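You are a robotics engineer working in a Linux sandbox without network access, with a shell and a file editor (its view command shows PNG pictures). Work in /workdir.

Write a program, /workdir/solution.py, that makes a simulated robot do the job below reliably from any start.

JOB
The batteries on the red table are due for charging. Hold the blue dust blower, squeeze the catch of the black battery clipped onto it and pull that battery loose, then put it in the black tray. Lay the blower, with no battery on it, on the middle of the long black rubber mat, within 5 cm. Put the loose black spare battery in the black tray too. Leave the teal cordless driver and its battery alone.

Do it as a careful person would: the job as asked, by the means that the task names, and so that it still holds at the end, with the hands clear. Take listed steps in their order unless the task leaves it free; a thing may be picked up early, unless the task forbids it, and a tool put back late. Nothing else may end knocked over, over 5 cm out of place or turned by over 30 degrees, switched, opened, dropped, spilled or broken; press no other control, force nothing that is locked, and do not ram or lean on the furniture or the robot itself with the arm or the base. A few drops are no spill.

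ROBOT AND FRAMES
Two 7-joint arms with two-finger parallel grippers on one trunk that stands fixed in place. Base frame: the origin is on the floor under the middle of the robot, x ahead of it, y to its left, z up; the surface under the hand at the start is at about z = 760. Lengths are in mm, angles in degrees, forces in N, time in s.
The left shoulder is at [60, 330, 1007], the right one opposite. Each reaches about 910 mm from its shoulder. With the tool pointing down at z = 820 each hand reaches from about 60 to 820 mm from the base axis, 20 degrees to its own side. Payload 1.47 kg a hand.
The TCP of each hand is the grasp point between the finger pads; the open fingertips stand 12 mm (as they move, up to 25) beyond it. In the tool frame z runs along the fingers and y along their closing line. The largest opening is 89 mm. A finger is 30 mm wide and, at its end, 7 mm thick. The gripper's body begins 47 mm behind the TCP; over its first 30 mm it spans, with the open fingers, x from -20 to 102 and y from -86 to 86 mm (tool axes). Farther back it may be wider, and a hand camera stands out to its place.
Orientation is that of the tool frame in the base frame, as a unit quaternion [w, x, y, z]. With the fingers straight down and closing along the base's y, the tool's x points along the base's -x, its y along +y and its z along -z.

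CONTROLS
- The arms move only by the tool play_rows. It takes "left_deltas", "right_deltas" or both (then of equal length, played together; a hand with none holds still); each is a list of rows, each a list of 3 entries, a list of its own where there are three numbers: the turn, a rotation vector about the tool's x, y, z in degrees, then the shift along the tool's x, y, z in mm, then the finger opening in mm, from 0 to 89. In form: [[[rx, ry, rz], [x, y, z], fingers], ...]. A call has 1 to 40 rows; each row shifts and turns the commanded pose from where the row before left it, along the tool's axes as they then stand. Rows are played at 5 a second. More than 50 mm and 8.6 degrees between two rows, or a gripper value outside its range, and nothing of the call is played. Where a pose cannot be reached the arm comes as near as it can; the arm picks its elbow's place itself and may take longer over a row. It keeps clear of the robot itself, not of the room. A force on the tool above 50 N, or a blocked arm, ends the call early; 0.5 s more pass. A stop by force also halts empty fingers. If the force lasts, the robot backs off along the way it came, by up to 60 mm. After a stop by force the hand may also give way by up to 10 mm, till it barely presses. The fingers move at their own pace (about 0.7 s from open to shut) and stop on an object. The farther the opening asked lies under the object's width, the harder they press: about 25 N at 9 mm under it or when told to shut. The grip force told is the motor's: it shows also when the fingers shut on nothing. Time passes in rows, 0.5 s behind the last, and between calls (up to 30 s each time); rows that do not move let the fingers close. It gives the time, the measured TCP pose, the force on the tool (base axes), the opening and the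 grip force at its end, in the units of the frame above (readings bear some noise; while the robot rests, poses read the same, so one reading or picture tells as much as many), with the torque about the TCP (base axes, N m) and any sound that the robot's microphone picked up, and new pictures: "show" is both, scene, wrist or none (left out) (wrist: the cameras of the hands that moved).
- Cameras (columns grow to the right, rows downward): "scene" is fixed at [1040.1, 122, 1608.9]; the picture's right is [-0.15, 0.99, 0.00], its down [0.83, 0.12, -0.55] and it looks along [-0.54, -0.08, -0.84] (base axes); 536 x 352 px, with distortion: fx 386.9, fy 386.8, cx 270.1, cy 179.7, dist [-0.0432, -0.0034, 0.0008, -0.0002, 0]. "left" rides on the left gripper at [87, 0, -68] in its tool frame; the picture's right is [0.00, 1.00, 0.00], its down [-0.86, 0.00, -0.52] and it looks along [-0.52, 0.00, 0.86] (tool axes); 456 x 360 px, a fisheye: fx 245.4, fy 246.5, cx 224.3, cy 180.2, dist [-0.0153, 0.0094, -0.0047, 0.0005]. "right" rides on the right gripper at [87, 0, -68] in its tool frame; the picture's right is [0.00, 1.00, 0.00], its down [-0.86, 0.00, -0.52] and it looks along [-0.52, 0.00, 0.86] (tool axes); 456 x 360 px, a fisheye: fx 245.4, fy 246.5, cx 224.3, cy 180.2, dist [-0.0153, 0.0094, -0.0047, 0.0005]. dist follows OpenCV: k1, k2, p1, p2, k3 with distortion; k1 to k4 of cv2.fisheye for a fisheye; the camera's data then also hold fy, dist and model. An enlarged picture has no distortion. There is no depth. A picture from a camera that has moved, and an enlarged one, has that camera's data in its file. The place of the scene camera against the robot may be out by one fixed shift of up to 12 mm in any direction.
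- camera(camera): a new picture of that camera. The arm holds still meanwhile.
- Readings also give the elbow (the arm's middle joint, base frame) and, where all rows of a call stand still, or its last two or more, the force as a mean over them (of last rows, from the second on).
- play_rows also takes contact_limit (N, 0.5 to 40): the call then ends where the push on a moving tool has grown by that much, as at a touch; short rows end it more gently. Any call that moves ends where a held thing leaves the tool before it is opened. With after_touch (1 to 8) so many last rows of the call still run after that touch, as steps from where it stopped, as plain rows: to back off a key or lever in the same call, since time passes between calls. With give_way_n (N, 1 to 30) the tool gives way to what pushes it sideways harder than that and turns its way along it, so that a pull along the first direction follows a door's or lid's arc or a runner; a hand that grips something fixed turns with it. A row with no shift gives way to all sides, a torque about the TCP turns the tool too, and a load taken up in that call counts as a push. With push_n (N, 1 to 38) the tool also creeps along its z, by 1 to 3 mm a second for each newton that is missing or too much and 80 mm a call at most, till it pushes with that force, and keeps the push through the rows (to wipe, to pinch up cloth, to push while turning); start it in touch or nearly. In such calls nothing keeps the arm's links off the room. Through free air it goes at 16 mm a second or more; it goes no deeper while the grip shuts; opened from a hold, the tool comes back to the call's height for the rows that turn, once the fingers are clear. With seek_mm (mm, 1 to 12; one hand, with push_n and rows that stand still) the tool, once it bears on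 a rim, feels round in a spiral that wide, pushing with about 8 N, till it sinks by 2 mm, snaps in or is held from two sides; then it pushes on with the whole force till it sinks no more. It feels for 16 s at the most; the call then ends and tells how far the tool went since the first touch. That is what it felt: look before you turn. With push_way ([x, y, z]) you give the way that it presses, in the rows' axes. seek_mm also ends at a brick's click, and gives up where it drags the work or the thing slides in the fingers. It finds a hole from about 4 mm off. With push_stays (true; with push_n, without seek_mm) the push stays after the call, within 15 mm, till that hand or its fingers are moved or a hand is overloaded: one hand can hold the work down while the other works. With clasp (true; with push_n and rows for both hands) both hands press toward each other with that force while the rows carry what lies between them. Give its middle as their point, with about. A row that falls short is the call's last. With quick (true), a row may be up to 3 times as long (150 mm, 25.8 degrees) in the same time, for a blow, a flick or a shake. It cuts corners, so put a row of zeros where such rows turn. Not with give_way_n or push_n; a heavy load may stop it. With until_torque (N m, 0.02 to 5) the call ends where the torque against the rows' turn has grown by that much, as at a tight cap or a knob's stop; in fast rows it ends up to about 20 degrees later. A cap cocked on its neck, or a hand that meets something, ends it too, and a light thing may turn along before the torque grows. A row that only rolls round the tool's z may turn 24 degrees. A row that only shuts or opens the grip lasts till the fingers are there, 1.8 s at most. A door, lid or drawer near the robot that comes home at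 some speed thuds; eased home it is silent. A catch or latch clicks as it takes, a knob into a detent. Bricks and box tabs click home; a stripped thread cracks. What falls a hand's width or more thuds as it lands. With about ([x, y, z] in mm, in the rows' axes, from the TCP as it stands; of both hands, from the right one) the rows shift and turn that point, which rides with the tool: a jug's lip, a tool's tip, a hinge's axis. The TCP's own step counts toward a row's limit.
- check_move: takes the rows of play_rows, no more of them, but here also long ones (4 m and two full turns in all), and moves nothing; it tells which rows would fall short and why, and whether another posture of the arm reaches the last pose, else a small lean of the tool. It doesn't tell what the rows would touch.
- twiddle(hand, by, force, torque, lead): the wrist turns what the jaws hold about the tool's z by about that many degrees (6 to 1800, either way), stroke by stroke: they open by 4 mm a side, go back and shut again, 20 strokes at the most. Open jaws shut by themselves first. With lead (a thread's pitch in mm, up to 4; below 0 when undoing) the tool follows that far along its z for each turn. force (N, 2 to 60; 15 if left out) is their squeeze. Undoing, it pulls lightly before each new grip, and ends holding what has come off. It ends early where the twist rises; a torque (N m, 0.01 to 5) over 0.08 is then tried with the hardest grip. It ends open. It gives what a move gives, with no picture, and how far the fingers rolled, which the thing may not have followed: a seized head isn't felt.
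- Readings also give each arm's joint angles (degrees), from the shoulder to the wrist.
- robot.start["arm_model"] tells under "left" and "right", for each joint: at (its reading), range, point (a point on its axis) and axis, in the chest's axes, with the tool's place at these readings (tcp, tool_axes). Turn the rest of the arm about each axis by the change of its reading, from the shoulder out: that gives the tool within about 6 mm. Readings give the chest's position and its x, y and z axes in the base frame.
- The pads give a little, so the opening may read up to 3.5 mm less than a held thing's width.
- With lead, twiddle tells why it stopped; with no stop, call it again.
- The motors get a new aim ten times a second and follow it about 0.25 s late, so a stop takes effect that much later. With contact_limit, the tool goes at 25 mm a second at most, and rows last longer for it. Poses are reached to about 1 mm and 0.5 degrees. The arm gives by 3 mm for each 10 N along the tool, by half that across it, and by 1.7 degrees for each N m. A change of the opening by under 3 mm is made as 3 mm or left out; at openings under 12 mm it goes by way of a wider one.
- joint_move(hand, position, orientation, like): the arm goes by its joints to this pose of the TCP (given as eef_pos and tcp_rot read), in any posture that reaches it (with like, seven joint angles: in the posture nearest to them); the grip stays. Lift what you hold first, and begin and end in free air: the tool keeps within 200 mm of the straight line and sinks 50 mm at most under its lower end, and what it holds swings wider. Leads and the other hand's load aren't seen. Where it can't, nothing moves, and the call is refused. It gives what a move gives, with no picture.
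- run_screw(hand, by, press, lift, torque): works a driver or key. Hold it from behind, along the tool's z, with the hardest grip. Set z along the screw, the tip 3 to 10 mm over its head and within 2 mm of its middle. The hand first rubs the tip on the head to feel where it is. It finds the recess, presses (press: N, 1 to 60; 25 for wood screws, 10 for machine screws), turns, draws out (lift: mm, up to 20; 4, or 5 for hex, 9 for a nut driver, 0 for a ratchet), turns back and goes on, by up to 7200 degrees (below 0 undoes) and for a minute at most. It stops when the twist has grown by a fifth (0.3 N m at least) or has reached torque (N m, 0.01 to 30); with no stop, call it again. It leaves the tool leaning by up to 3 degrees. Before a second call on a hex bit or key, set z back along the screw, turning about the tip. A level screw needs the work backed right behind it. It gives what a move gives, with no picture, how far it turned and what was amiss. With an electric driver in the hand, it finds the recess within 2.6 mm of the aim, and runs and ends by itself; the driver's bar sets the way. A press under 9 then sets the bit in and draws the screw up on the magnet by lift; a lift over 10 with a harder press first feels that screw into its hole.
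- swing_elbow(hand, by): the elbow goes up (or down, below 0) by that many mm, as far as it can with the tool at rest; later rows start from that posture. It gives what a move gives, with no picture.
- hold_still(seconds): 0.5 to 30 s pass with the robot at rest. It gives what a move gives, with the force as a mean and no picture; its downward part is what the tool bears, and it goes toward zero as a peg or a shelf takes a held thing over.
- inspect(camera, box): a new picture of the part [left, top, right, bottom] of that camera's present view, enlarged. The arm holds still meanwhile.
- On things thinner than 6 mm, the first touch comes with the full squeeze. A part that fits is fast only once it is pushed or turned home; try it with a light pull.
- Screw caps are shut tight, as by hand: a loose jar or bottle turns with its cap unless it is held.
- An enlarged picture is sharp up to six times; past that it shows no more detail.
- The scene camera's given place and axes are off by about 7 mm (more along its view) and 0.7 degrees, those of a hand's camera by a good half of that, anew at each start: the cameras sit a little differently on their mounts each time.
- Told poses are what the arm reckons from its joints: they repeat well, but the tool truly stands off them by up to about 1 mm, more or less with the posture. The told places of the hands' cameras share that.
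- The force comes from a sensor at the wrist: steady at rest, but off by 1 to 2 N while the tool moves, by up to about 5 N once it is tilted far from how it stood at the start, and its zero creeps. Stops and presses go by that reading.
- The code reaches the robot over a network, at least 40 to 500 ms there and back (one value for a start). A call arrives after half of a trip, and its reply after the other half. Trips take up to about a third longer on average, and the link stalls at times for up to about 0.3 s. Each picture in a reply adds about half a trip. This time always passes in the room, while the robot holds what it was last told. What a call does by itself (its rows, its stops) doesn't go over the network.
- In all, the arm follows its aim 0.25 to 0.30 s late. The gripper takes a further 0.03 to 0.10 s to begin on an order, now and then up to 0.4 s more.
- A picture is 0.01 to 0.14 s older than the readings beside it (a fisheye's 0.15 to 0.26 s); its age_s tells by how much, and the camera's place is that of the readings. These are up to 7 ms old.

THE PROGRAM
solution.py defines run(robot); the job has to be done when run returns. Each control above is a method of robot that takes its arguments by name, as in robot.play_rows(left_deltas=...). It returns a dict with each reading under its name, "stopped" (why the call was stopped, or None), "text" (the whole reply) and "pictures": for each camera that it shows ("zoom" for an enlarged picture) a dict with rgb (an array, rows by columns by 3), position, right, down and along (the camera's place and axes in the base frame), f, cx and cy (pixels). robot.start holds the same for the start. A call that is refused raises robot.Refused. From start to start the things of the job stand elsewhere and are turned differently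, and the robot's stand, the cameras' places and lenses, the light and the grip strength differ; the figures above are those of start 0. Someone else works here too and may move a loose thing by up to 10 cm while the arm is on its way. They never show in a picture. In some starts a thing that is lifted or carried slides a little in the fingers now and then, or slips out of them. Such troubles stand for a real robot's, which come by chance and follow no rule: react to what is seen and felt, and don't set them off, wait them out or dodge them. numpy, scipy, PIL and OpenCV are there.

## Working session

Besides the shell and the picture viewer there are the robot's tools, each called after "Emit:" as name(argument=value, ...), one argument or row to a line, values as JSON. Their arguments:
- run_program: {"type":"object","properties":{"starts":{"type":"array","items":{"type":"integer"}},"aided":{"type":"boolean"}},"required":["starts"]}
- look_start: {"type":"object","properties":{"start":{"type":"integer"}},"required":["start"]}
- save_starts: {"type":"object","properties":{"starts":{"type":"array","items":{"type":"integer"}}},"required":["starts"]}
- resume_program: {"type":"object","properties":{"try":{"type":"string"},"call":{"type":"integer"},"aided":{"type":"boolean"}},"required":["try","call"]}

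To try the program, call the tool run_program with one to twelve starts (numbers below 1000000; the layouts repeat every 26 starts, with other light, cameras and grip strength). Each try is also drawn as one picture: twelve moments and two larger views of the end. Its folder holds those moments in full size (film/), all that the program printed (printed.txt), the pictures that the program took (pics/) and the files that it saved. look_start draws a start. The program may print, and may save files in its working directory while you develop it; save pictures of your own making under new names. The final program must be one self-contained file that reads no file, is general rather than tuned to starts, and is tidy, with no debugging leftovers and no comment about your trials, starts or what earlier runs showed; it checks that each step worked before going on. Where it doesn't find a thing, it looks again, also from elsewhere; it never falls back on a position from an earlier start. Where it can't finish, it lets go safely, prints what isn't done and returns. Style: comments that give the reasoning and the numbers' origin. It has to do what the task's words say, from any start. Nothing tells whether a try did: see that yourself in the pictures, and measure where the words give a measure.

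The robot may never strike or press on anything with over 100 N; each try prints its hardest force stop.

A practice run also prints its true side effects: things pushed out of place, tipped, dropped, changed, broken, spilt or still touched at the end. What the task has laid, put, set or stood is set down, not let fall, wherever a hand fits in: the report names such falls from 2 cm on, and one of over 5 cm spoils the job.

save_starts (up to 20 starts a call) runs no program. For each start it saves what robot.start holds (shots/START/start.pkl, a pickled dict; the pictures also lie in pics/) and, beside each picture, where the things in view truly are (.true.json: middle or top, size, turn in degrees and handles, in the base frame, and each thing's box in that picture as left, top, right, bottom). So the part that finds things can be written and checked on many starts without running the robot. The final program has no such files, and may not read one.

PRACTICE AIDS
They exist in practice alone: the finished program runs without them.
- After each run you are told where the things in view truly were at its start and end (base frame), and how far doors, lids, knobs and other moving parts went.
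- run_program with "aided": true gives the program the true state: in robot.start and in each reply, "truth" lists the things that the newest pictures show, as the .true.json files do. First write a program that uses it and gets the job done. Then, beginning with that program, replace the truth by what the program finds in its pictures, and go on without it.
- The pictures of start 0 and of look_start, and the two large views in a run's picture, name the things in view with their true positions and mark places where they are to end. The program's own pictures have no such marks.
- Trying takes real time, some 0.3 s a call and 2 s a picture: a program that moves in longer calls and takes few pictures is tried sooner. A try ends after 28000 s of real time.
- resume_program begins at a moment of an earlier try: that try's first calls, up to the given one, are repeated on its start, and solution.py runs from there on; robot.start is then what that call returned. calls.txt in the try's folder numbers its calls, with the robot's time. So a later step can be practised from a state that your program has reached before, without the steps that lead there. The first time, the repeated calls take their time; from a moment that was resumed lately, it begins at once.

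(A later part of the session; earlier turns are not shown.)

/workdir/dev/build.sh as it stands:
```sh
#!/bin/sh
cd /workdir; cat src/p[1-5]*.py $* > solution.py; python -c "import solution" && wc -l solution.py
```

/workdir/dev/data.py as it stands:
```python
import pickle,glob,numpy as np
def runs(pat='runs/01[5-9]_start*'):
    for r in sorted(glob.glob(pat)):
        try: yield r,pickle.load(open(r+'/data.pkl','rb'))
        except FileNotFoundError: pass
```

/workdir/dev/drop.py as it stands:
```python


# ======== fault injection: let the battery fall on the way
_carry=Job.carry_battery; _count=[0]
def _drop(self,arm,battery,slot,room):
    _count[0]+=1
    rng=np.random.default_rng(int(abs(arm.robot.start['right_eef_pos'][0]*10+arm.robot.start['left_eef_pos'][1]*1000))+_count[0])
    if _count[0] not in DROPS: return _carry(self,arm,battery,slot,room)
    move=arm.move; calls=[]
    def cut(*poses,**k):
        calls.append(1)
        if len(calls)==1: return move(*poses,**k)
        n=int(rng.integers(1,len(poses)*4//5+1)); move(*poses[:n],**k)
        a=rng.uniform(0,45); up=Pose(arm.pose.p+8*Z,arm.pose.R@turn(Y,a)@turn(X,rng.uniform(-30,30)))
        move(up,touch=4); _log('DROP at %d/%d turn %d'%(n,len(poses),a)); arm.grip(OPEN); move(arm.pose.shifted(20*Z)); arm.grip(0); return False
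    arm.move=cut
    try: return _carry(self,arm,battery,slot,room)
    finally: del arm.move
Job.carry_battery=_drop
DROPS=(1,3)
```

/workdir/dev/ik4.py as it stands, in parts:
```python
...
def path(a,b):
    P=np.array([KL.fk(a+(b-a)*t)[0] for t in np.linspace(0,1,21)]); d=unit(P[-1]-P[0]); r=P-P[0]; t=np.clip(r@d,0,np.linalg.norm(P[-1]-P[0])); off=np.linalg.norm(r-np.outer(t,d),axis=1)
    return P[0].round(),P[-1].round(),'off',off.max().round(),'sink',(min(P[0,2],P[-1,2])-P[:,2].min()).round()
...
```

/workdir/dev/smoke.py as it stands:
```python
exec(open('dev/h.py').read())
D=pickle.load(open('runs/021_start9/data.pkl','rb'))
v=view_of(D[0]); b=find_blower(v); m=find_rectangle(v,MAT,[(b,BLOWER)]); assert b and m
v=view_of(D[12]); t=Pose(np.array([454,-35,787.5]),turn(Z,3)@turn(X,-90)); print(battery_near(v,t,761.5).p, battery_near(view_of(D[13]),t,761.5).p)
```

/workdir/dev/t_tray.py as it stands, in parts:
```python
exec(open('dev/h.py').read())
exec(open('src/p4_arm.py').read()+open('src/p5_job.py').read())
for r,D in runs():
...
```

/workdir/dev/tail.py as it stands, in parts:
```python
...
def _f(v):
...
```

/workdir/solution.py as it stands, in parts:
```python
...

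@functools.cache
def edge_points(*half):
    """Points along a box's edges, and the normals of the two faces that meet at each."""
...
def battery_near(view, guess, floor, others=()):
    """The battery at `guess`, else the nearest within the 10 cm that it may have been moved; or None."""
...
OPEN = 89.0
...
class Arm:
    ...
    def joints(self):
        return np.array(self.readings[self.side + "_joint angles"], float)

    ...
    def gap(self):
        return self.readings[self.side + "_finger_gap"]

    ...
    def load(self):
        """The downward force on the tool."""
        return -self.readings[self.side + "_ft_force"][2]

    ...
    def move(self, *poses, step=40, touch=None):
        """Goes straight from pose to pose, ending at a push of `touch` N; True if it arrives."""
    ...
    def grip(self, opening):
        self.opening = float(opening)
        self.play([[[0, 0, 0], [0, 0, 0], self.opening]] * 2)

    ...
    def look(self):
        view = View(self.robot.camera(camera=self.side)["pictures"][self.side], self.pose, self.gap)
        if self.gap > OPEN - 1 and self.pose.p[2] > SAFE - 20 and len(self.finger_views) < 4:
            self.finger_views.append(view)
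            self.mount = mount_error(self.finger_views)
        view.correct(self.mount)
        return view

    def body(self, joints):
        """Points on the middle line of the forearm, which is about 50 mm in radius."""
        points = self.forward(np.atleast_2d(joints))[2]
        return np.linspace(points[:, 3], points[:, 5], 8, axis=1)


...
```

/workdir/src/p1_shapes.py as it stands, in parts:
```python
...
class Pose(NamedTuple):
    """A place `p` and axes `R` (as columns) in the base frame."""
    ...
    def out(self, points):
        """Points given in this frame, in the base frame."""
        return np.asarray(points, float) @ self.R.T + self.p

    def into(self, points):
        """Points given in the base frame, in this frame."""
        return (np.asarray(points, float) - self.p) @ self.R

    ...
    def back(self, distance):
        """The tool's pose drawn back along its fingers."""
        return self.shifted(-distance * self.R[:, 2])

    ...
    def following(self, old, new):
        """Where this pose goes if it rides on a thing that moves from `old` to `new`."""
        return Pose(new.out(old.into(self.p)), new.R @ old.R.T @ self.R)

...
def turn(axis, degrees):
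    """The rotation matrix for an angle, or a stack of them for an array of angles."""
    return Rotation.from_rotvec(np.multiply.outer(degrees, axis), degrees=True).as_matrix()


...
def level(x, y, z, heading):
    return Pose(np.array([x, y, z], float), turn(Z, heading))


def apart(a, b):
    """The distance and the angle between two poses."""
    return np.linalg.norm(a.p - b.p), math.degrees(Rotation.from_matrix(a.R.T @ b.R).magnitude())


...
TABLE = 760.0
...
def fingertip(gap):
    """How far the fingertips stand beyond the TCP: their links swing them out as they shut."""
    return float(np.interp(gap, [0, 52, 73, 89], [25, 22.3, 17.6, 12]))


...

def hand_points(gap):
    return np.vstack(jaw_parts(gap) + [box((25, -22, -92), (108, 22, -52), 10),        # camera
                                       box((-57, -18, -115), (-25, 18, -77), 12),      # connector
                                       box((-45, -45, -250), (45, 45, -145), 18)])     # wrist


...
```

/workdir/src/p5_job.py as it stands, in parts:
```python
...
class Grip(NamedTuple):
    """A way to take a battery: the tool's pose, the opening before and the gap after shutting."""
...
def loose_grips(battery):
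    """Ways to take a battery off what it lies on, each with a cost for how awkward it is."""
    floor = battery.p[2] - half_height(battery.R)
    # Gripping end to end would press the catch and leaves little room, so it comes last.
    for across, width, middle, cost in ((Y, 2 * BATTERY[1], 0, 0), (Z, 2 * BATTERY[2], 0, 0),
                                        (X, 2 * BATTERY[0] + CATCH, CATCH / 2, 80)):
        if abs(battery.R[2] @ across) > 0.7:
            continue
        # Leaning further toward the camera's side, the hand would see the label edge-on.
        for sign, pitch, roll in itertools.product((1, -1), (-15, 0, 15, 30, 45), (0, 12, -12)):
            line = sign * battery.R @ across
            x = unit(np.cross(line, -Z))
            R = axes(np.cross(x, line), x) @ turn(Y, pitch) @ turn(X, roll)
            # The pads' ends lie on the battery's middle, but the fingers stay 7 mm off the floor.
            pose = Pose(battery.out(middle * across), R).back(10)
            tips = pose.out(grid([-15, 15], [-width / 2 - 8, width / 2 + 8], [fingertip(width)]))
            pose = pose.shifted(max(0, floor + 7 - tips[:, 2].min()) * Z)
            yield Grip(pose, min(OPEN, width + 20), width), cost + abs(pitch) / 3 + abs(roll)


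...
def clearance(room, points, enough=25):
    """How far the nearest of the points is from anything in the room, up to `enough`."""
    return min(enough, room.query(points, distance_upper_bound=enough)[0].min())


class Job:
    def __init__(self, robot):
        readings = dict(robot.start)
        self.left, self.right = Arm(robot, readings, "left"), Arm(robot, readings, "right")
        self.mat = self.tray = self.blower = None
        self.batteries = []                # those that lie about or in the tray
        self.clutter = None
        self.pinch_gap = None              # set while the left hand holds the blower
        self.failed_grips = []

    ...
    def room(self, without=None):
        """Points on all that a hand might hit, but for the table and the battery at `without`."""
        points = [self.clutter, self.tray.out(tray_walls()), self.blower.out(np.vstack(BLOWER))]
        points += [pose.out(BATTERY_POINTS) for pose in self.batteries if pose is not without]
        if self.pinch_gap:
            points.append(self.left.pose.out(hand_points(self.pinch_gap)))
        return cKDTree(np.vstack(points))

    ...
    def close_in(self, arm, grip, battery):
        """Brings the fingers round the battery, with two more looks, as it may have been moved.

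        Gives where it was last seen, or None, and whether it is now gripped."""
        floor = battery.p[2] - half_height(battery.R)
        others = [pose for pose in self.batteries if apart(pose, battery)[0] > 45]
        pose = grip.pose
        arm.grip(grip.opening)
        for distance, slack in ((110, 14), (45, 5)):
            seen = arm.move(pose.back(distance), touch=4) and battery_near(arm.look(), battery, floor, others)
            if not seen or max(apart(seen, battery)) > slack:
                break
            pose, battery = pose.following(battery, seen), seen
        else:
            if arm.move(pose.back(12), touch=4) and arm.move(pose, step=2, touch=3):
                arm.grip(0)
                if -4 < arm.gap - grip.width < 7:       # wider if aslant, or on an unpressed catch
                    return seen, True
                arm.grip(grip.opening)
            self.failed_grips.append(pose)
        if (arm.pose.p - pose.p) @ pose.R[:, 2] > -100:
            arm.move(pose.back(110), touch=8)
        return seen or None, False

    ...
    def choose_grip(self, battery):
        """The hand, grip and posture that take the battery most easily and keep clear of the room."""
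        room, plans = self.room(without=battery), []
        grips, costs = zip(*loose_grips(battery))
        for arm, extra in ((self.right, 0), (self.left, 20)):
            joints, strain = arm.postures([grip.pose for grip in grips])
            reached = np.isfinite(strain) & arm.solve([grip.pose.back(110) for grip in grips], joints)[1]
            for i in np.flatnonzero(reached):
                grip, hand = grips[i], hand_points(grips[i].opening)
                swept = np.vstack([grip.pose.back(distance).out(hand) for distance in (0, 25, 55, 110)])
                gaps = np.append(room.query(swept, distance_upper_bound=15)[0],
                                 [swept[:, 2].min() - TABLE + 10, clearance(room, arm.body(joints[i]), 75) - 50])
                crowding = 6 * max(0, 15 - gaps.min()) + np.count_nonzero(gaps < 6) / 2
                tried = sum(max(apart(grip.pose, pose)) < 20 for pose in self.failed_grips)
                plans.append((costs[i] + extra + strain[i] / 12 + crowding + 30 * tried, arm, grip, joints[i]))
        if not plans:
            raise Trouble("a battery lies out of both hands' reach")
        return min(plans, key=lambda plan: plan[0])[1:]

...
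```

Emit:
run_program(
  starts=[260,261,262,266,267,269,270,276],
)

```text
start 260: the program ran to its end; ended at 217 s after 84 calls; force stops 0; side effects: none; picture: runs/024_start260/film.png
truly, at the start (base frame, mm): dust blower middle [700.0, 214.0, 836.0], turned -98.0 degrees; blower battery pack middle [750.0, 171.0, 926.0], turned -98.0 degrees; ticket tray top [470.0, -170.0, 763.0], turned -90.0 degrees; rubber bench mat middle [585.0, 165.0, 761.0], turned -86.0 degrees; spare battery pack middle [623.0, -22.0, 777.0], turned -6.0 degrees; ticket tray middle [470.0, -170.0, 777.0], turned -90.0 degrees; dust blower trigger middle [750.0, 254.0, 836.0], slid to -0.0 (shut 0.0, open 5.0); blower battery pack release catch middle [787.0, 166.0, 927.0], turned to -0.0 degrees (shut 0.0, open 14.0)
truly, at the end (base frame, mm): dust blower middle [565.0, 182.0, 836.0], turned -103.0 degrees; blower battery pack middle [421.0, -168.0, 780.0], turned -104.0 degrees; ticket tray top [470.0, -170.0, 763.0], turned -90.0 degrees; rubber bench mat middle [586.0, 166.0, 761.0], turned -86.0 degrees; spare battery pack middle [533.0, -169.0, 780.0], turned 83.0 degrees; axial fan middle [510.0, -370.0, 771.0], turned -75.0 degrees; dust blower trigger middle [618.0, 218.0, 836.0], slid to -0.0 (shut 0.0, open 5.0); loose lamp door middle [450.0, -503.0, 770.0], turned -94.0 degrees; blower battery pack release catch middle [456.0, -177.0, 781.0], turned to -0.0 degrees (shut 0.0, open 14.0); spare battery pack release catch middle [496.0, -165.0, 781.0], turned to -0.0 degrees (shut 0.0, open 14.0); ticket tray middle [470.0, -170.0, 777.0], turned -90.0 degrees; white lamp carton middle [450.0, -630.0, 788.0], turned -94.0 degrees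; main board middle [650.0, -440.0, 767.0], turned -10.0 degrees
truly, parts that move: dust blower trigger slides from 0 (shut) to 5 (open) mm: -0 at the start, -0 to -0 on the way, -0 at the end; blower battery pack release catch turns from 0 (shut) to 14 (open) degrees: -0 at the start, -0 to 14 on the way, -0 at the end; spare battery pack release catch turns from 0 (shut) to 14 (open) degrees: -0 at the start, -0 to -0 on the way, -0 at the end

start 261: the program ran to its end; ended at 255 s after 84 calls; force stops 0; side effects: none; picture: runs/024_start261/film.png
truly, at the start (base frame, mm): dust blower middle [650.0, 214.0, 836.0], turned -98.0 degrees; blower battery pack middle [700.0, 171.0, 926.0], turned -98.0 degrees; ticket tray top [420.0, -170.0, 763.0], turned -90.0 degrees; rubber bench mat middle [535.0, 165.0, 761.0], turned -86.0 degrees; spare battery pack middle [596.0, -20.0, 777.0], turned -84.0 degrees; ticket tray middle [420.0, -170.0, 777.0], turned -90.0 degrees; axial fan middle [460.0, -370.0, 771.0], turned -75.0 degrees
truly, at the end (base frame, mm): dust blower middle [522.0, 180.0, 836.0], turned -105.0 degrees; blower battery pack middle [370.0, -171.0, 780.0], turned -105.0 degrees; ticket tray top [420.0, -170.0, 763.0], turned -90.0 degrees; rubber bench mat middle [535.0, 165.0, 761.0], turned -86.0 degrees; spare battery pack middle [479.0, -173.0, 780.0], turned -83.0 degrees; axial fan middle [460.0, -370.0, 771.0], turned -75.0 degrees; dust blower trigger middle [577.0, 214.0, 836.0], slid to -0.0 (shut 0.0, open 5.0); loose lamp door middle [400.0, -503.0, 770.0], turned -94.0 degrees; blower battery pack release catch middle [405.0, -181.0, 781.0], turned to -0.0 degrees (shut 0.0, open 14.0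); main board middle [600.0, -440.0, 767.0], turned -10.0 degrees; spare battery pack release catch middle [516.0, -169.0, 781.0], turned to -0.0 degrees (shut 0.0, open 14.0); ticket tray middle [420.0, -170.0, 777.0], turned -90.0 degrees; white lamp carton middle [400.0, -630.0, 788.0], turned -94.0 degrees
truly, parts that move: blower battery pack release catch turns from 0 (shut) to 14 (open) degrees: -0 at the start, -0 to 13.4 on the way, -0 at the end; dust blower trigger slides from 0 (shut) to 5 (open) mm: -0 at the start, -0 to -0 on the way, -0 at the end; spare battery pack release catch turns from 0 (shut) to 14 (open) degrees: -0 at the start, -0 to -0 on the way, -0 at the end

start 262: the program ran to its end; ended at 224 s after 84 calls; force stops 0; side effects: none; picture: runs/024_start262/film.png
truly, at the start (base frame, mm): dust blower middle [700.0, 214.0, 836.0], turned -98.0 degrees; blower battery pack middle [750.0, 171.0, 926.0], turned -98.0 degrees; ticket tray top [470.0, -170.0, 763.0], turned -90.0 degrees; rubber bench mat middle [585.0, 165.0, 761.0], turned -86.0 degrees; spare battery pack middle [568.0, -13.0, 777.0], turned 1.0 degrees; ticket tray middle [470.0, -170.0, 777.0], turned -90.0 degrees; spare battery pack release catch middle [567.0, 24.0, 778.0], turned to -0.0 degrees (shut 0.0, open 14.0)
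truly, at the end (base frame, mm): dust blower middle [572.0, 182.0, 836.0], turned -105.0 degrees; blower battery pack middle [418.0, -171.0, 780.0], turned -106.0 degrees; ticket tray top [470.0, -170.0, 763.0], turned -90.0 degrees; rubber bench mat middle [585.0, 165.0, 761.0], turned -86.0 degrees; spare battery pack middle [528.0, -171.0, 780.0], turned 91.0 degrees; axial fan middle [510.0, -370.0, 771.0], turned -75.0 degrees; dust blower trigger middle [626.0, 217.0, 836.0], slid to -0.0 (shut 0.0, open 5.0); loose lamp door middle [450.0, -503.0, 770.0], turned -94.0 degrees; blower battery pack release catch middle [454.0, -181.0, 781.0], turned to -0.0 degrees (shut 0.0, open 14.0); spare battery pack release catch middle [491.0, -171.0, 781.0], turned to -0.0 degrees (shut 0.0, open 14.0); ticket tray middle [470.0, -170.0, 777.0], turned -90.0 degrees; white lamp carton middle [450.0, -630.0, 788.0], turned -94.0 degrees; main board middle [650.0, -440.0, 767.0], turned -10.0 degrees
truly, parts that move: spare battery pack release catch turns from 0 (shut) to 14 (open) degrees: -0 at the start, -0 to -0 on the way, -0 at the end; blower battery pack release catch turns from 0 (shut) to 14 (open) degrees: -0 at the start, -0 to 14 on the way, -0 at the end; dust blower trigger slides from 0 (shut) to 5 (open) mm: -0 at the start, -0 to -0 on the way, -0 at the end

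start 266: the program ran to its end; ended at 266 s after 84 calls; force stops 0; side effects: none; picture: runs/024_start266/film.png
truly, at the start (base frame, mm): dust blower middle [700.0, 264.0, 836.0], turned -98.0 degrees; blower battery pack middle [750.0, 221.0, 926.0], turned -98.0 degrees; ticket tray top [470.0, -120.0, 763.0], turned -90.0 degrees; rubber bench mat middle [585.0, 215.0, 761.0], turned -86.0 degrees; spare battery pack middle [536.0, 41.0, 777.0], turned 174.0 degrees; ticket tray middle [470.0, -120.0, 777.0], turned -90.0 degrees; spare battery pack release catch middle [532.0, 4.0, 778.0], turned to -0.0 degrees (shut 0.0, open 14.0); blower battery pack release catch middle [787.0, 216.0, 927.0], turned to -0.0 degrees (shut 0.0, open 14.0)
truly, at the end (base frame, mm): dust blower middle [571.0, 235.0, 836.0], turned -105.0 degrees; blower battery pack middle [420.0, -118.0, 780.0], turned -104.0 degrees; ticket tray top [470.0, -120.0, 763.0], turned -90.0 degrees; rubber bench mat middle [586.0, 215.0, 761.0], turned -86.0 degrees; spare battery pack middle [536.0, -118.0, 780.0], turned 114.0 degrees; dust blower trigger middle [625.0, 269.0, 836.0], slid to -0.0 (shut 0.0, open 5.0); axial fan middle [510.0, -320.0, 771.0], turned -75.0 degrees; loose lamp door middle [450.0, -453.0, 770.0], turned -94.0 degrees; white lamp carton middle [450.0, -580.0, 788.0], turned -94.0 degrees; main board middle [650.0, -390.0, 767.0], turned -10.0 degrees; blower battery pack release catch middle [455.0, -128.0, 781.0], turned to -0.0 degrees (shut 0.0, open 14.0)
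truly, parts that move: spare battery pack release catch turns from 0 (shut) to 14 (open) degrees: -0 at the start, -0 to -0 on the way, -0 at the end; blower battery pack release catch turns from 0 (shut) to 14 (open) degrees: -0 at the start, -0 to 13.4 on the way, -0 at the end; dust blower trigger slides from 0 (shut) to 5 (open) mm: -0 at the start, -0 to -0 on the way, -0 at the end

start 267: the program ran to its end; ended at 250 s after 85 calls; force stops 0; side effects: none; picture: runs/024_start267/film.png
truly, at the start (base frame, mm): dust blower middle [750.0, 214.0, 836.0], turned -98.0 degrees; blower battery pack middle [800.0, 171.0, 926.0], turned -98.0 degrees; ticket tray top [520.0, -170.0, 763.0], turned -90.0 degrees; rubber bench mat middle [635.0, 165.0, 761.0], turned -86.0 degrees; spare battery pack middle [727.0, 15.0, 777.0], turned 56.0 degrees; ticket tray middle [520.0, -170.0, 777.0], turned -90.0 degrees; axial fan middle [560.0, -370.0, 771.0], turned -75.0 degrees; spare battery pack release catch middle [697.0, 36.0, 778.0], turned to -0.0 degrees (shut 0.0, open 14.0); axial fan middle [770.0, -250.0, 771.0], turned -70.0 degrees; loose lamp door middle [500.0, -503.0, 770.0], turned -94.0 degrees
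truly, at the end (base frame, mm): dust blower middle [618.0, 185.0, 836.0], turned -103.0 degrees; blower battery pack middle [469.0, -169.0, 780.0], turned -103.0 degrees; ticket tray top [520.0, -170.0, 763.0], turned -90.0 degrees; rubber bench mat middle [635.0, 165.0, 761.0], turned -86.0 degrees; spare battery pack middle [580.0, -166.0, 780.0], turned 87.0 degrees; axial fan middle [560.0, -370.0, 771.0], turned -75.0 degrees; loose lamp door middle [500.0, -503.0, 770.0], turned -94.0 degrees; dust blower trigger middle [671.0, 221.0, 836.0], slid to -0.0 (shut 0.0, open 5.0); blower battery pack release catch middle [505.0, -177.0, 781.0], turned to -0.0 degrees (shut 0.0, open 14.0); spare battery pack release catch middle [543.0, -164.0, 781.0], turned to -0.0 degrees (shut 0.0, open 14.0); ticket tray middle [520.0, -170.0, 777.0], turned -90.0 degrees; white lamp carton middle [500.0, -630.0, 788.0], turned -94.0 degrees
truly, parts that move: spare battery pack release catch turns from 0 (shut) to 14 (open) degrees: -0 at the start, -0 to -0 on the way, -0 at the end; blower battery pack release catch turns from 0 (shut) to 14 (open) degrees: -0 at the start, -0 to 13.6 on the way, -0 at the end; dust blower trigger slides from 0 (shut) to 5 (open) mm: -0 at the start, -0 to -0 on the way, -0 at the end

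start 269: the program ran to its end; ended at 238 s after 84 calls; force stops 0; side effects: none; picture: runs/024_start269/film.png
truly, at the start (base frame, mm): dust blower middle [650.0, 214.0, 836.0], turned -98.0 degrees; blower battery pack middle [700.0, 171.0, 926.0], turned -98.0 degrees; ticket tray top [420.0, -170.0, 763.0], turned -90.0 degrees; rubber bench mat middle [535.0, 165.0, 761.0], turned -86.0 degrees; spare battery pack middle [540.0, -15.0, 777.0], turned 119.0 degrees; blower battery pack release catch middle [737.0, 166.0, 927.0], turned to -0.0 degrees (shut 0.0, open 14.0); dust blower trigger middle [700.0, 254.0, 836.0], slid to -0.0 (shut 0.0, open 5.0); ticket tray middle [420.0, -170.0, 777.0], turned -90.0 degrees; spare battery pack release catch middle [508.0, -33.0, 778.0], turned to -0.0 degrees (shut 0.0, open 14.0)
truly, at the end (base frame, mm): dust blower middle [521.0, 180.0, 836.0], turned -105.0 degrees; blower battery pack middle [374.0, -171.0, 780.0], turned -105.0 degrees; ticket tray top [420.0, -170.0, 763.0], turned -90.0 degrees; rubber bench mat middle [535.0, 165.0, 761.0], turned -86.0 degrees; spare battery pack middle [484.0, -171.0, 780.0], turned 89.0 degrees; axial fan middle [460.0, -370.0, 771.0], turned -75.0 degrees; dust blower trigger middle [575.0, 214.0, 836.0], slid to -0.0 (shut 0.0, open 5.0); loose lamp door middle [400.0, -503.0, 770.0], turned -94.0 degrees; blower battery pack release catch middle [409.0, -180.0, 781.0], turned to -0.0 degrees (shut 0.0, open 14.0); spare battery pack release catch middle [447.0, -170.0, 781.0], turned to -0.0 degrees (shut 0.0, open 14.0); main board middle [600.0, -440.0, 767.0], turned -10.0 degrees; ticket tray middle [420.0, -170.0, 777.0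], turned -90.0 degrees; white lamp carton middle [400.0, -630.0, 788.0], turned -94.0 degrees
truly, parts that move: blower battery pack release catch turns from 0 (shut) to 14 (open) degrees: -0 at the start, -0 to 13.6 on the way, -0 at the end; dust blower trigger slides from 0 (shut) to 5 (open) mm: -0 at the start, -0 to -0 on the way, -0 at the end; spare battery pack release catch turns from 0 (shut) to 14 (open) degrees: -0 at the start, -0 to -0 on the way, -0 at the end

start 270: the program ran to its end; ended at 459 s after 164 calls; force stops 0; side effects: none; picture: runs/024_start270/film.png
truly, at the start (base frame, mm): dust blower middle [700.0, 214.0, 836.0], turned -98.0 degrees; blower battery pack middle [750.0, 171.0, 926.0], turned -98.0 degrees; ticket tray top [470.0, -170.0, 763.0], turned -90.0 degrees; rubber bench mat middle [585.0, 165.0, 761.0], turned -86.0 degrees; spare battery pack middle [712.0, 3.0, 777.0], turned 138.0 degrees; ticket tray middle [470.0, -170.0, 777.0], turned -90.0 degrees; axial fan middle [510.0, -370.0, 771.0], turned -75.0 degrees; spare battery pack release catch middle [688.0, -25.0, 778.0], turned to -0.0 degrees (shut 0.0, open 14.0)
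truly, at the end (base frame, mm): dust blower middle [569.0, 180.0, 836.0], turned -99.0 degrees; blower battery pack middle [514.0, -145.0, 780.0], turned 49.0 degrees; ticket tray top [470.0, -170.0, 763.0], turned -90.0 degrees; rubber bench mat middle [586.0, 166.0, 761.0], turned -86.0 degrees; spare battery pack middle [421.0, -172.0, 780.0], turned 138.0 degrees; axial fan middle [510.0, -370.0, 771.0], turned -75.0 degrees; dust blower trigger middle [620.0, 220.0, 836.0], slid to -0.0 (shut 0.0, open 5.0); loose lamp door middle [450.0, -503.0, 770.0], turned -94.0 degrees; spare battery pack release catch middle [396.0, -200.0, 781.0], turned to -0.0 degrees (shut 0.0, open 14.0); ticket tray middle [470.0, -170.0, 777.0], turned -90.0 degrees; white lamp carton middle [450.0, -630.0, 788.0], turned -94.0 degrees; blower battery pack release catch middle [542.0, -169.0, 779.0], turned to -0.0 degrees (shut 0.0, open 14.0); main board middle [650.0, -440.0, 767.0], turned -10.0 degrees
truly, parts that move: spare battery pack release catch turns from 0 (shut) to 14 (open) degrees: -0 at the start, -0 to -0 on the way, -0 at the end; blower battery pack release catch turns from 0 (shut) to 14 (open) degrees: -0 at the start, -0 to 13.1 on the way, -0 at the end; dust blower trigger slides from 0 (shut) to 5 (open) mm: -0 at the start, -0 to -0 on the way, -0 at the end

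start 276: the program ran to its end; ended at 230 s after 84 calls; force stops 0; side effects: none; picture: runs/024_start276/film.png
truly, at the start (base frame, mm): dust blower middle [700.0, 164.0, 836.0], turned -98.0 degrees; blower battery pack middle [750.0, 121.0, 926.0], turned -98.0 degrees; ticket tray top [470.0, -220.0, 763.0], turned -90.0 degrees; rubber bench mat middle [585.0, 115.0, 761.0], turned -86.0 degrees; spare battery pack middle [610.0, -70.0, 777.0], turned 4.0 degrees; ticket tray middle [470.0, -220.0, 777.0], turned -90.0 degrees; spare battery pack release catch middle [607.0, -33.0, 778.0], turned to -0.0 degrees (shut 0.0, open 14.0)
truly, at the end (base frame, mm): dust blower middle [575.0, 131.0, 836.0], turned -104.0 degrees; blower battery pack middle [423.0, -216.0, 780.0], turned -104.0 degrees; ticket tray top [470.0, -220.0, 763.0], turned -90.0 degrees; rubber bench mat middle [585.0, 116.0, 761.0], turned -86.0 degrees; spare battery pack middle [534.0, -214.0, 780.0], turned 93.0 degrees; axial fan middle [510.0, -420.0, 771.0], turned -75.0 degrees; blower battery pack release catch middle [458.0, -225.0, 781.0], turned to -0.0 degrees (shut 0.0, open 14.0); spare battery pack release catch middle [497.0, -216.0, 781.0], turned to -0.0 degrees (shut 0.0, open 14.0); ticket tray middle [470.0, -220.0, 777.0], turned -90.0 degrees; loose lamp door middle [450.0, -553.0, 770.0], turned -94.0 degrees; dust blower trigger middle [629.0, 166.0, 836.0], slid to -0.0 (shut 0.0, open 5.0)
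truly, parts that move: spare battery pack release catch turns from 0 (shut) to 14 (open) degrees: -0 at the start, -0 to -0 on the way, -0 at the end; blower battery pack release catch turns from 0 (shut) to 14 (open) degrees: -0 at the start, -0 to 13.3 on the way, -0 at the end; dust blower trigger slides from 0 (shut) to 5 (open) mm: -0 at the start, -0 to -0 on the way, -0 at the end
```

View /workdir/runs/024_start270/film.png

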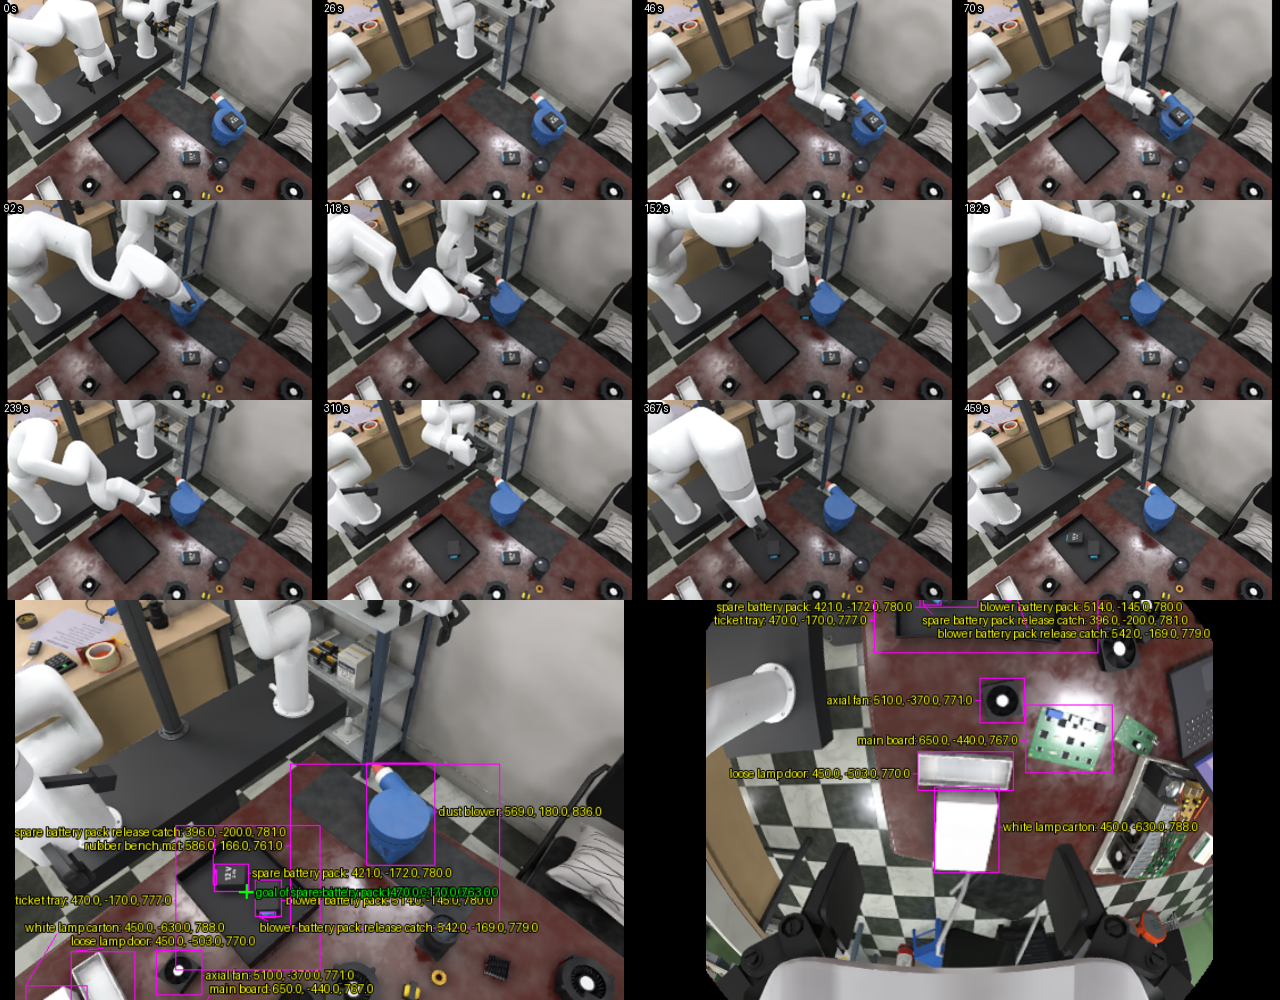

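```bash
cd /workdir; cat runs/024_start270/printed.txt; cut -c1-150 runs/024_start270/calls.txt | head -170
```

```text
1 1.9 s joint_move
2 7.5 s joint_move
3 7.7 s camera
4 13.2 s joint_move
5 15.0 s joint_move
6 15.2 s camera
7 19.3 s joint_move
8 19.5 s camera
9 25.9 s joint_move
10 30.0 s joint_move
11 31.4 s play_rows
12 40.3 s play_rows
13 40.5 s camera
14 43.0 s play_rows
15 46.0 s play_rows
16 46.9 s play_rows
17 48.4 s play_rows
18 50.9 s play_rows
19 53.4 s play_rows
20 56.3 s play_rows
21 58.7 s play_rows
22 61.6 s play_rows
23 63.4 s play_rows
24 64.6 s play_rows
25 64.8 s camera
26 67.2 s play_rows
27 69.9 s play_rows
28 70.8 s play_rows
29 72.4 s play_rows
30 75.0 s play_rows
31 76.8 s play_rows
32 78.5 s play_rows
33 80.2 s play_rows
34 82.8 s play_rows
35 85.3 s joint_move
36 85.5 s camera
37 88.1 s play_rows
38 92.4 s play_rows
39 92.6 s camera
40 96.1 s play_rows
41 96.3 s camera
42 98.6 s play_rows
43 100.8 s play_rows
44 102.3 s play_rows
45 105.9 s play_rows
46 107.8 s play_rows
47 109.2 s play_rows
48 118.0 s play_rows
49 119.6 s play_rows
50 122.7 s play_rows
51 124.1 s play_rows
52 124.4 s camera
53 127.2 s play_rows
54 130.2 s play_rows
55 131.9 s play_rows
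56 133.6 s joint_move
57 135.6 s play_rows
58 137.0 s play_rows
59 139.9 s joint_move
60 140.1 s camera
61 144.7 s joint_move
62 146.6 s joint_move
63 146.8 s camera
64 151.8 s joint_move
65 152.0 s camera
66 159.9 s joint_move
67 161.2 s play_rows
68 169.8 s play_rows
69 170.2 s camera
70 175.1 s play_rows
71 175.2 s camera
72 178.5 s play_rows
73 182.4 s play_rows
74 184.5 s play_rows
75 185.9 s play_rows
76 187.2 s play_rows
77 195.8 s play_rows
78 196.0 s camera
79 201.0 s play_rows
80 201.2 s camera
81 204.6 s play_rows
82 208.6 s play_rows
83 210.8 s play_rows
84 212.1 s play_rows
85 215.4 s joint_move
86 216.5 s play_rows
87 226.1 s play_rows
88 226.3 s camera
89 231.3 s play_rows
90 231.5 s camera
91 235.0 s play_rows
92 236.9 s play_rows
93 238.9 s play_rows
94 247.6 s play_rows
95 261.3 s play_rows
96 267.9 s play_rows
97 269.2 s play_rows
98 272.4 s play_rows
99 274.4 s play_rows
100 274.6 s camera
101 278.4 s joint_move
102 279.9 s joint_move
103 280.1 s camera
104 285.2 s joint_move
105 287.8 s joint_move
106 288.0 s camera
107 293.1 s joint_move
108 293.3 s camera
109 299.5 s joint_move
110 299.6 s camera
111 306.2 s joint_move
112 309.9 s joint_move
113 311.2 s play_rows
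114 320.2 s play_rows
115 320.4 s camera
116 323.0 s play_rows
117 325.6 s play_rows
118 326.6 s play_rows
119 328.5 s play_rows
120 331.0 s play_rows
121 332.3 s play_rows
122 334.3 s play_rows
123 336.6 s play_rows
124 338.7 s play_rows
125 341.7 s play_rows
126 343.7 s play_rows
127 345.0 s play_rows
128 348.0 s joint_move
129 348.2 s camera
130 353.6 s joint_move
131 356.1 s joint_move
132 356.3 s camera
133 361.2 s joint_move
134 361.4 s camera
135 366.8 s joint_move
136 367.0 s camera
137 374.5 s joint_move
138 376.9 s play_rows
139 385.6 s play_rows
140 385.8 s camera
141 389.5 s play_rows
142 389.7 s camera
143 392.0 s play_rows
144 393.9 s play_rows
145 395.5 s play_rows
146 399.4 s play_rows
147 414.5 s play_rows
148 422.1 s play_rows
149 423.4 s play_rows
150 426.5 s play_rows
151 428.5 s play_rows
152 428.7 s camera
153 430.4 s play_rows
154 432.5 s joint_move
155 434.8 s joint_move
156 435.0 s camera
157 440.2 s joint_move
158 442.2 s joint_move
159 442.4 s camera
160 446.5 s joint_move
161 446.7 s camera
162 453.0 s joint_move
163 453.2 s camera
164 459.2 s joint_move
```

```bash
cd /workdir; grep -n "choose_grip\|close_in =\|TRUTH.*\(battery pack \[\|tray\)\|grip(right, 0\|grip(left, 0\|STOP" runs/023_start8/log.txt | cut -c1-230 | sed -n '18,90p'; cat dev/h.py
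```

```text
95:      TRUTH blower battery pack [482.0, -100.0, 791.0] h-1.0 tilt50
96:      TRUTH ticket tray [470.0, -226.0, 777.0] h-1.0 tilt0
99:    grip(right, 0) = None | t97.0 <481.3 -104.4 903.8 h41.4 z[0.63, 0.69, -0.35]> F[-1.8, -0.2, -1.4] gap0.0 q[12, -5, 7, 152, 139, 42, -155]
141:  choose_grip(<484.7 -95.7 792.9 h-1.5 z[-0.01, -0.76, 0.64]>) = [right, Grip(<487.3 -95.8 802.8 h-91.5 z[-0.02, 0.0, -1.0]> w73), [24.7, 18.0, 3.9, 123.4, -1.2, 39.4, 120.9]]
152:  close_in = [<481.7 -104.2 792.3 h-2.4 z[-0.04, -0.7, 0.71]>, False]
155:  choose_grip(<481.7 -104.2 792.3 h-2.4 z[-0.04, -0.7, 0.71]>) = [right, Grip(<481.6 -109.6 805.5 h-1.6 z[0.02, 0.54, -0.84]> w52), [15.8, 13.9, 3.3, 133.2, 58.2, 35.2, -28.9]]
166:      STOP stopped in row 1 (right hand): the force on the tool changed by as much as was asked; the commanded pose now lies on the
169:  close_in = [<485.2 -100.6 792.8 h-1.4 z[-0.03, -0.78, 0.63]>, False]
172:  choose_grip(<485.2 -100.6 792.8 h-1.4 z[-0.03, -0.78, 0.63]>) = [right, Grip(<487.6 -100.7 802.9 h88.6 z[0.01, -0.0, -1.0]> w73), [15.2, 17.4, 13.3, 125.3, -7.1, 37.4, -55.2]]
187:  close_in = [<484.1 -101.3 794.6 h13.0 z[0.06, -0.63, 0.77]>, False] cpu3.2
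190:  choose_grip(<484.1 -101.3 794.6 h13.0 z[0.06, -0.63, 0.77]>) = [right, Grip(<485.4 -105.5 803.6 h18.1 z[-0.14, 0.42, -0.89]> w52), [13.4, 18.2, 5.7, 125.3, 37.9, 43.0, -28.9]]
198:  close_in = [<484.6 -100.4 792.6 h0.6 z[-0.0, -0.74, 0.67]>, False]
201:  choose_grip(<484.6 -100.4 792.6 h0.6 z[-0.0, -0.74, 0.67]>) = [right, Grip(<486.9 -100.4 802.6 h90.6 z[0.01, 0.0, -1.0]> w73), [14.9, 17.4, 13.6, 125.3, -7.2, 37.4, -57.1]]
216:  close_in = [<482.7 -100.2 795.0 h10.4 z[0.07, -0.72, 0.69]>, False] cpu3.0
219:  choose_grip(<482.7 -100.2 795.0 h10.4 z[0.07, -0.72, 0.69]>) = [right, Grip(<485.9 -97.0 804.9 h-81.1 z[-0.07, -0.27, -0.96]> w73), [29.8, 24.4, 3.6, 111.7, -14.7, 57.1, 124.5]]
232:      TRUTH blower battery pack [485.0, -101.0, 791.0] h-1.0 tilt49
233:    grip(right, 0) = None | t265.9 <487.9 -99.9 803.0 h-89.3 z[-0.21, -0.21, -0.96]> F[1.4, 1.0, 2.0] gap78.3 q[29, 27, 2, 106, -6, 62, 124]
234:  close_in = [<481.9 -102.1 792.4 h0.8 z[0.01, -0.75, 0.66]>, True]
238:        STOP stopped in row 10 (right hand): the held thing left the tool; the commanded pose is now the measured one
239:        TRUTH blower battery pack [477.0, -114.0, 786.0] h-90.0 tilt90
275:  choose_grip(<477.5 -114.9 787.5 h1.1 z[0.02, -1.0, 0.0]>) = [right, Grip(<477.5 -114.9 797.5 h1.1 z[0.0, 0.0, -1.0]> w34), [27.9, 15.5, -0.6, 128.3, 0.3, 36.1, 25.9]]
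289:      TRUTH blower battery pack [476.0, -114.0, 786.0] h12.0 tilt90
290:      TRUTH ticket tray [468.0, -226.0, 778.0] h-2.0 tilt0
291:    grip(right, 0) = None | t331.6 <479.9 -115.7 798.2 h-2.2 z[0.0, 0.0, -1.0]> F[-0.5, -0.4, 0.6] gap36.9 q[26, 16, 1, 128, 0, 36, 29]
292:  close_in = [<479.4 -115.5 787.5 h-2.2 z[-0.04, -1.0, 0.0]>, True] cpu3.0
296:        TRUTH blower battery pack [476.0, -114.0, 850.0] h179.0 tilt91
297:        TRUTH ticket tray [468.0, -226.0, 840.0] h-2.0 tilt1
299:        TRUTH blower battery pack [440.0, -167.0, 852.0] h175.0 tilt91
300:        TRUTH ticket tray [432.0, -279.0, 842.0] h-2.0 tilt1
302:        TRUTH blower battery pack [447.0, -169.0, 860.0] h70.0 tilt82
303:        TRUTH ticket tray [433.0, -281.0, 867.0] h-8.0 tilt33
306:        TRUTH blower battery pack [478.0, -152.0, 786.0] h268.0 tilt90
307:        TRUTH ticket tray [455.0, -279.0, 777.0] h0.0 tilt0
310:      grip(right, 0) = None | t344.7 <443.2 -167.8 893.9 h-2.5 z[0.5, -0.2, -0.84]> F[0.0, -0.4, 0.4] gap0.0 q[19, -13, 12, 151, -49, 31, 77]
345:  choose_grip(<478.9 -151.5 796.5 h1.8 z[0.08, -0.92, 0.37]>) = [right, Grip(<478.4 -145.9 804.8 h5.1 z[0.05, -0.56, -0.83]> w34), [39.2, 24.5, -3.0, 114.8, -30.9, 63.4, 50.8]]
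353:  close_in = [<479.7 -156.3 787.5 h1.8 z[0.03, -1.0, -0.0]>, False] cpu1.5
356:  choose_grip(<479.7 -156.3 787.5 h1.8 z[0.03, -1.0, -0.0]>) = [right, Grip(<482.2 -154.2 799.4 h1.8 z[-0.25, -0.22, -0.94]> w34), [27.2, 24.7, -2.4, 111.7, -4.8, 62.1, 24.4]]
371:  close_in = [<480.4 -158.5 787.5 h12.3 z[0.21, -0.98, -0.0]>, False] cpu2.7
374:  choose_grip(<480.4 -158.5 787.5 h12.3 z[0.21, -0.98, -0.0]>) = [right, Grip(<482.9 -157.9 797.2 h12.3 z[-0.25, -0.06, -0.97]> w34), [21.4, 22.3, -0.3, 115.8, 2.9, 56.8, 7.0]]
388:      STOP stopped in row 1 (right hand): the force on the tool changed by as much as was asked; the commanded pose now lies on the
391:  close_in = [<481.6 -152.8 787.5 h2.1 z[0.04, -1.0, -0.0]>, False] cpu3.3
394:  choose_grip(<481.6 -152.8 787.5 h2.1 z[0.04, -1.0, -0.0]>) = [right, Grip(<484.1 -152.7 797.5 h92.1 z[0.0, 0.0, -1.0]> w73), [28.6, 14.1, -5.9, 130.5, 2.5, 35.4, -71.2]]
409:  close_in = [<477.4 -152.8 787.5 h1.5 z[0.03, -1.0, -0.0]>, False] cpu4.3
412:  choose_grip(<477.4 -152.8 787.5 h1.5 z[0.03, -1.0, -0.0]>) = [right, Grip(<479.9 -152.7 797.5 h91.5 z[0.0, 0.0, -1.0]> w73), [28.6, 13.5, -5.7, 131.4, 2.3, 35.2, -70.3]]
426:  close_in = [<477.8 -153.3 787.5 h0.9 z[0.02, -1.0, -0.0]>, False] cpu5.4
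import sys,glob,pickle,time; sys.path.insert(0,'dev')
from data import runs
exec(''.join(open(f).read() for f in sorted(glob.glob('src/p[1-3]*.py'))))
def tool_of(d):
    h=d['hand']; q=d['read'][h+'_tcp_rot']
    return Pose(np.array(d['read'][h+'_eef_pos'],float),Rotation.from_quat([*q[1:],q[0]]).as_matrix())
def view_of(d): return View(d['pic'],tool_of(d),d['read'][d['hand']+'_finger_gap'])
def true_pose(d,name):
    t=d['truth'][name]; a=t['yaw']+90
    if name=='dust blower':
        c=np.array(t['centre'])+turn(Z,a)@[43.5,-28.6,0]; return level(c[0],c[1],BLOWER_FOOT,a)
    return level(*t['centre'],a)
def wrap(a,m=360): return (a+m/2)%m-m/2
def u8(m): return np.clip(m*255,0,255).astype(np.uint8)
np.set_printoptions(suppress=True,precision=1,linewidth=200)
```

```bash
cd /workdir; cp solution.py dev/solution_v24.py; cp -r src dev/src_v24; python - <<'E'
p='src/p5_job.py'; s=open(p).read()
def rep(a,b):
    global s
    assert s.count(a)==1,a
    s=s.replace(a,b)
rep('''        # Leaning further toward the camera's side, the hand would see the label edge-on.
        for sign, pitch, roll in itertools.product((1, -1), (-15, 0, 15, 30, 45), (0, 12, -12)):
''','''        # Leaning further toward the camera's side, the hand would see the label edge-on.  A grip
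        # that is rolled, or set 8 mm aside, gets past a wall next to the battery.
        for sign, pitch, (roll, aside) in itertools.product(
                (1, -1), (-15, 0, 15, 30, 45), ((0, 0), (12, 0), (-12, 0), (0, 8), (0, -8))):
''')
rep('''            pose = Pose(battery.out(middle * across), R).back(10)
''','''            pose = Pose(battery.out(middle * across) + aside * x, R).back(10)
''')
rep('''            yield Grip(pose, min(OPEN, width + 20), width), cost + abs(pitch) / 3 + abs(roll)
''','''            awkward = cost + abs(pitch) / 3 + abs(roll) + 3 * abs(aside)
            yield Grip(pose, min(OPEN, width + 20), width), awkward
''')
rep('''                grip, hand = grips[i], hand_points(grips[i].opening)
                swept = np.vstack([grip.pose.back(distance).out(hand) for distance in (0, 25, 55, 110)])
                gaps = np.append(room.query(swept, distance_upper_bound=15)[0],
                                 [swept[:, 2].min() - TABLE + 10, clearance(room, arm.body(joints[i]), 75) - 50])
                crowding = 6 * max(0, 15 - gaps.min()) + np.count_nonzero(gaps < 6) / 2
                tried = sum(max(apart(grip.pose, pose)) < 20 for pose in self.failed_grips)
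                plans.append((costs[i] + extra + strain[i] / 12 + crowding + 30 * tried, arm, grip, joints[i]))
''','''                tried = sum(max(apart(grips[i].pose, pose)) < 20 for pose in self.failed_grips)
                cost = costs[i] + crowding(room, grips[i], arm.body(joints[i])) + strain[i] / 12
                plans.append((cost + extra + 30 * tried, arm, grips[i], joints[i]))
''')
rep('''class Job:
''','''def crowding(room, grip, forearm):
    """A cost for how near a grip and its way in come to the room: 6 for each mm under 15."""
    swept = np.vstack([grip.pose.back(distance).out(hand_points(grip.opening))
                       for distance in (0, 25, 55, 110)])
    gaps = np.append(room.query(swept, distance_upper_bound=15)[0],
                     [swept[:, 2].min() - TABLE + 10, clearance(room, forearm, 75) - 50])
    # The tray's thin wall between the pads would be lifted along, and not show in the gap.
    jaws = [15, grip.opening / 2 + 4, fingertip(grip.width)]
    caught = (np.abs(grip.pose.into(room.data)) < jaws).all(1).any()
    return 6 * max(0, 15 - gaps.min()) + np.count_nonzero(gaps < 6) / 2 + 200 * caught


class Job:
''')
rep('''        for distance, slack in ((110, 14), (45, 5)):
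            seen = arm.move(pose.back(distance), touch=4) and battery_near(arm.look(), battery, floor, others)
            if not seen or max(apart(seen, battery)) > slack:
                break
            pose, battery = pose.following(battery, seen), seen
        else:
            if arm.move(pose.back(12), touch=4) and arm.move(pose, step=2, touch=3):
''','''        for distance in (110, 45):
            seen = (arm.move(pose.back(distance), touch=4)
                    and battery_near(arm.look(), battery, floor, others))
            if not seen or max(apart(seen, battery)) > 14:     # more than the plan has room for
                break
            pose, battery = pose.following(battery, seen), seen
        else:
            if arm.move(pose.back(40), pose.back(12), touch=4) and arm.move(pose, step=2, touch=3):
''')
open(p,'w').write(s)
p='src/p1_shapes.py'; s=open(p).read()
rep('''def hand_points(gap):''','''@functools.cache
def hand_points(gap):''')
open(p,'w').write(s)
E
awk 'length>110{print FILENAME":"FNR": "length}' src/*.py; dev/build.sh dev/tail.py dev/drop.py; python dev/smoke.py
cat > dev/t_grip.py <<'E'
import sys,pickle,time; sys.path.insert(0,'.')
import solution as S, numpy as np
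from solution import *
st=pickle.load(open(sorted(__import__('glob').glob('shots/*/start.pkl'))[0],'rb'))
class R: start=st
j=Job(R()); j.tray=level(470,-226,777.5,-1); j.blower=level(540,75,763,-14); j.clutter=np.zeros((0,3))
for b in [Pose(np.array([477.5,-114.9,787.5]),turn(X,90)),Pose(np.array([477.5,-112,787.5]),turn(X,90)),Pose(np.array([477.5,-119,787.5]),turn(X,90)),level(477,-104,778,0),level(477,-96,778,90),level(560,-50,778,30),Pose(np.array([482,-100,791.]),turn(X,50))]:
    t=time.time(); a,g,q=j.choose_grip(b); print(np.round(b.p),a.side,S._f(g),round(time.time()-t,1))
E
python dev/t_grip.py
```

```text
src/p4_arm.py:79: 114
src/p4_arm.py:110: 113
src/p4_arm.py:113: 113
src/p5_job.py:75: 111
src/p5_job.py:126: 112
src/p5_job.py:139: 115
src/p5_job.py:387: 117
1265 solution.py
[455.9 -41.5 787.5] [454.3 -44.  787.5]
[ 478. -115.  788.] right Grip(<480.0 -106.9 797.5 h90.0 z[0.0, 0.0, -1.0]> w73) 0.4
[ 478. -112.  788.] right Grip(<480.0 -104.0 797.5 h90.0 z[0.0, 0.0, -1.0]> w73) 0.4
[ 478. -119.  788.] right Grip(<480.0 -111.0 797.5 h90.0 z[0.0, 0.0, -1.0]> w73) 0.4
[ 477. -104.  778.] right Grip(<479.5 -104.0 788.0 h90.0 z[0.0, 0.0, -1.0]> w73) 0.4
[477. -96. 778.] right Grip(<477.0 -96.0 790.3 h-90.0 z[0.0, 0.0, -1.0]> w52) 0.4
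[560. -50. 778.] right Grip(<555.7 -52.5 794.8 h30.0 z[0.43, 0.25, -0.87]> w52) 0.3
[ 482. -100.  791.] right Grip(<474.9 -95.5 803.9 h32.7 z[0.71, -0.45, -0.54]> w34) 0.4
```

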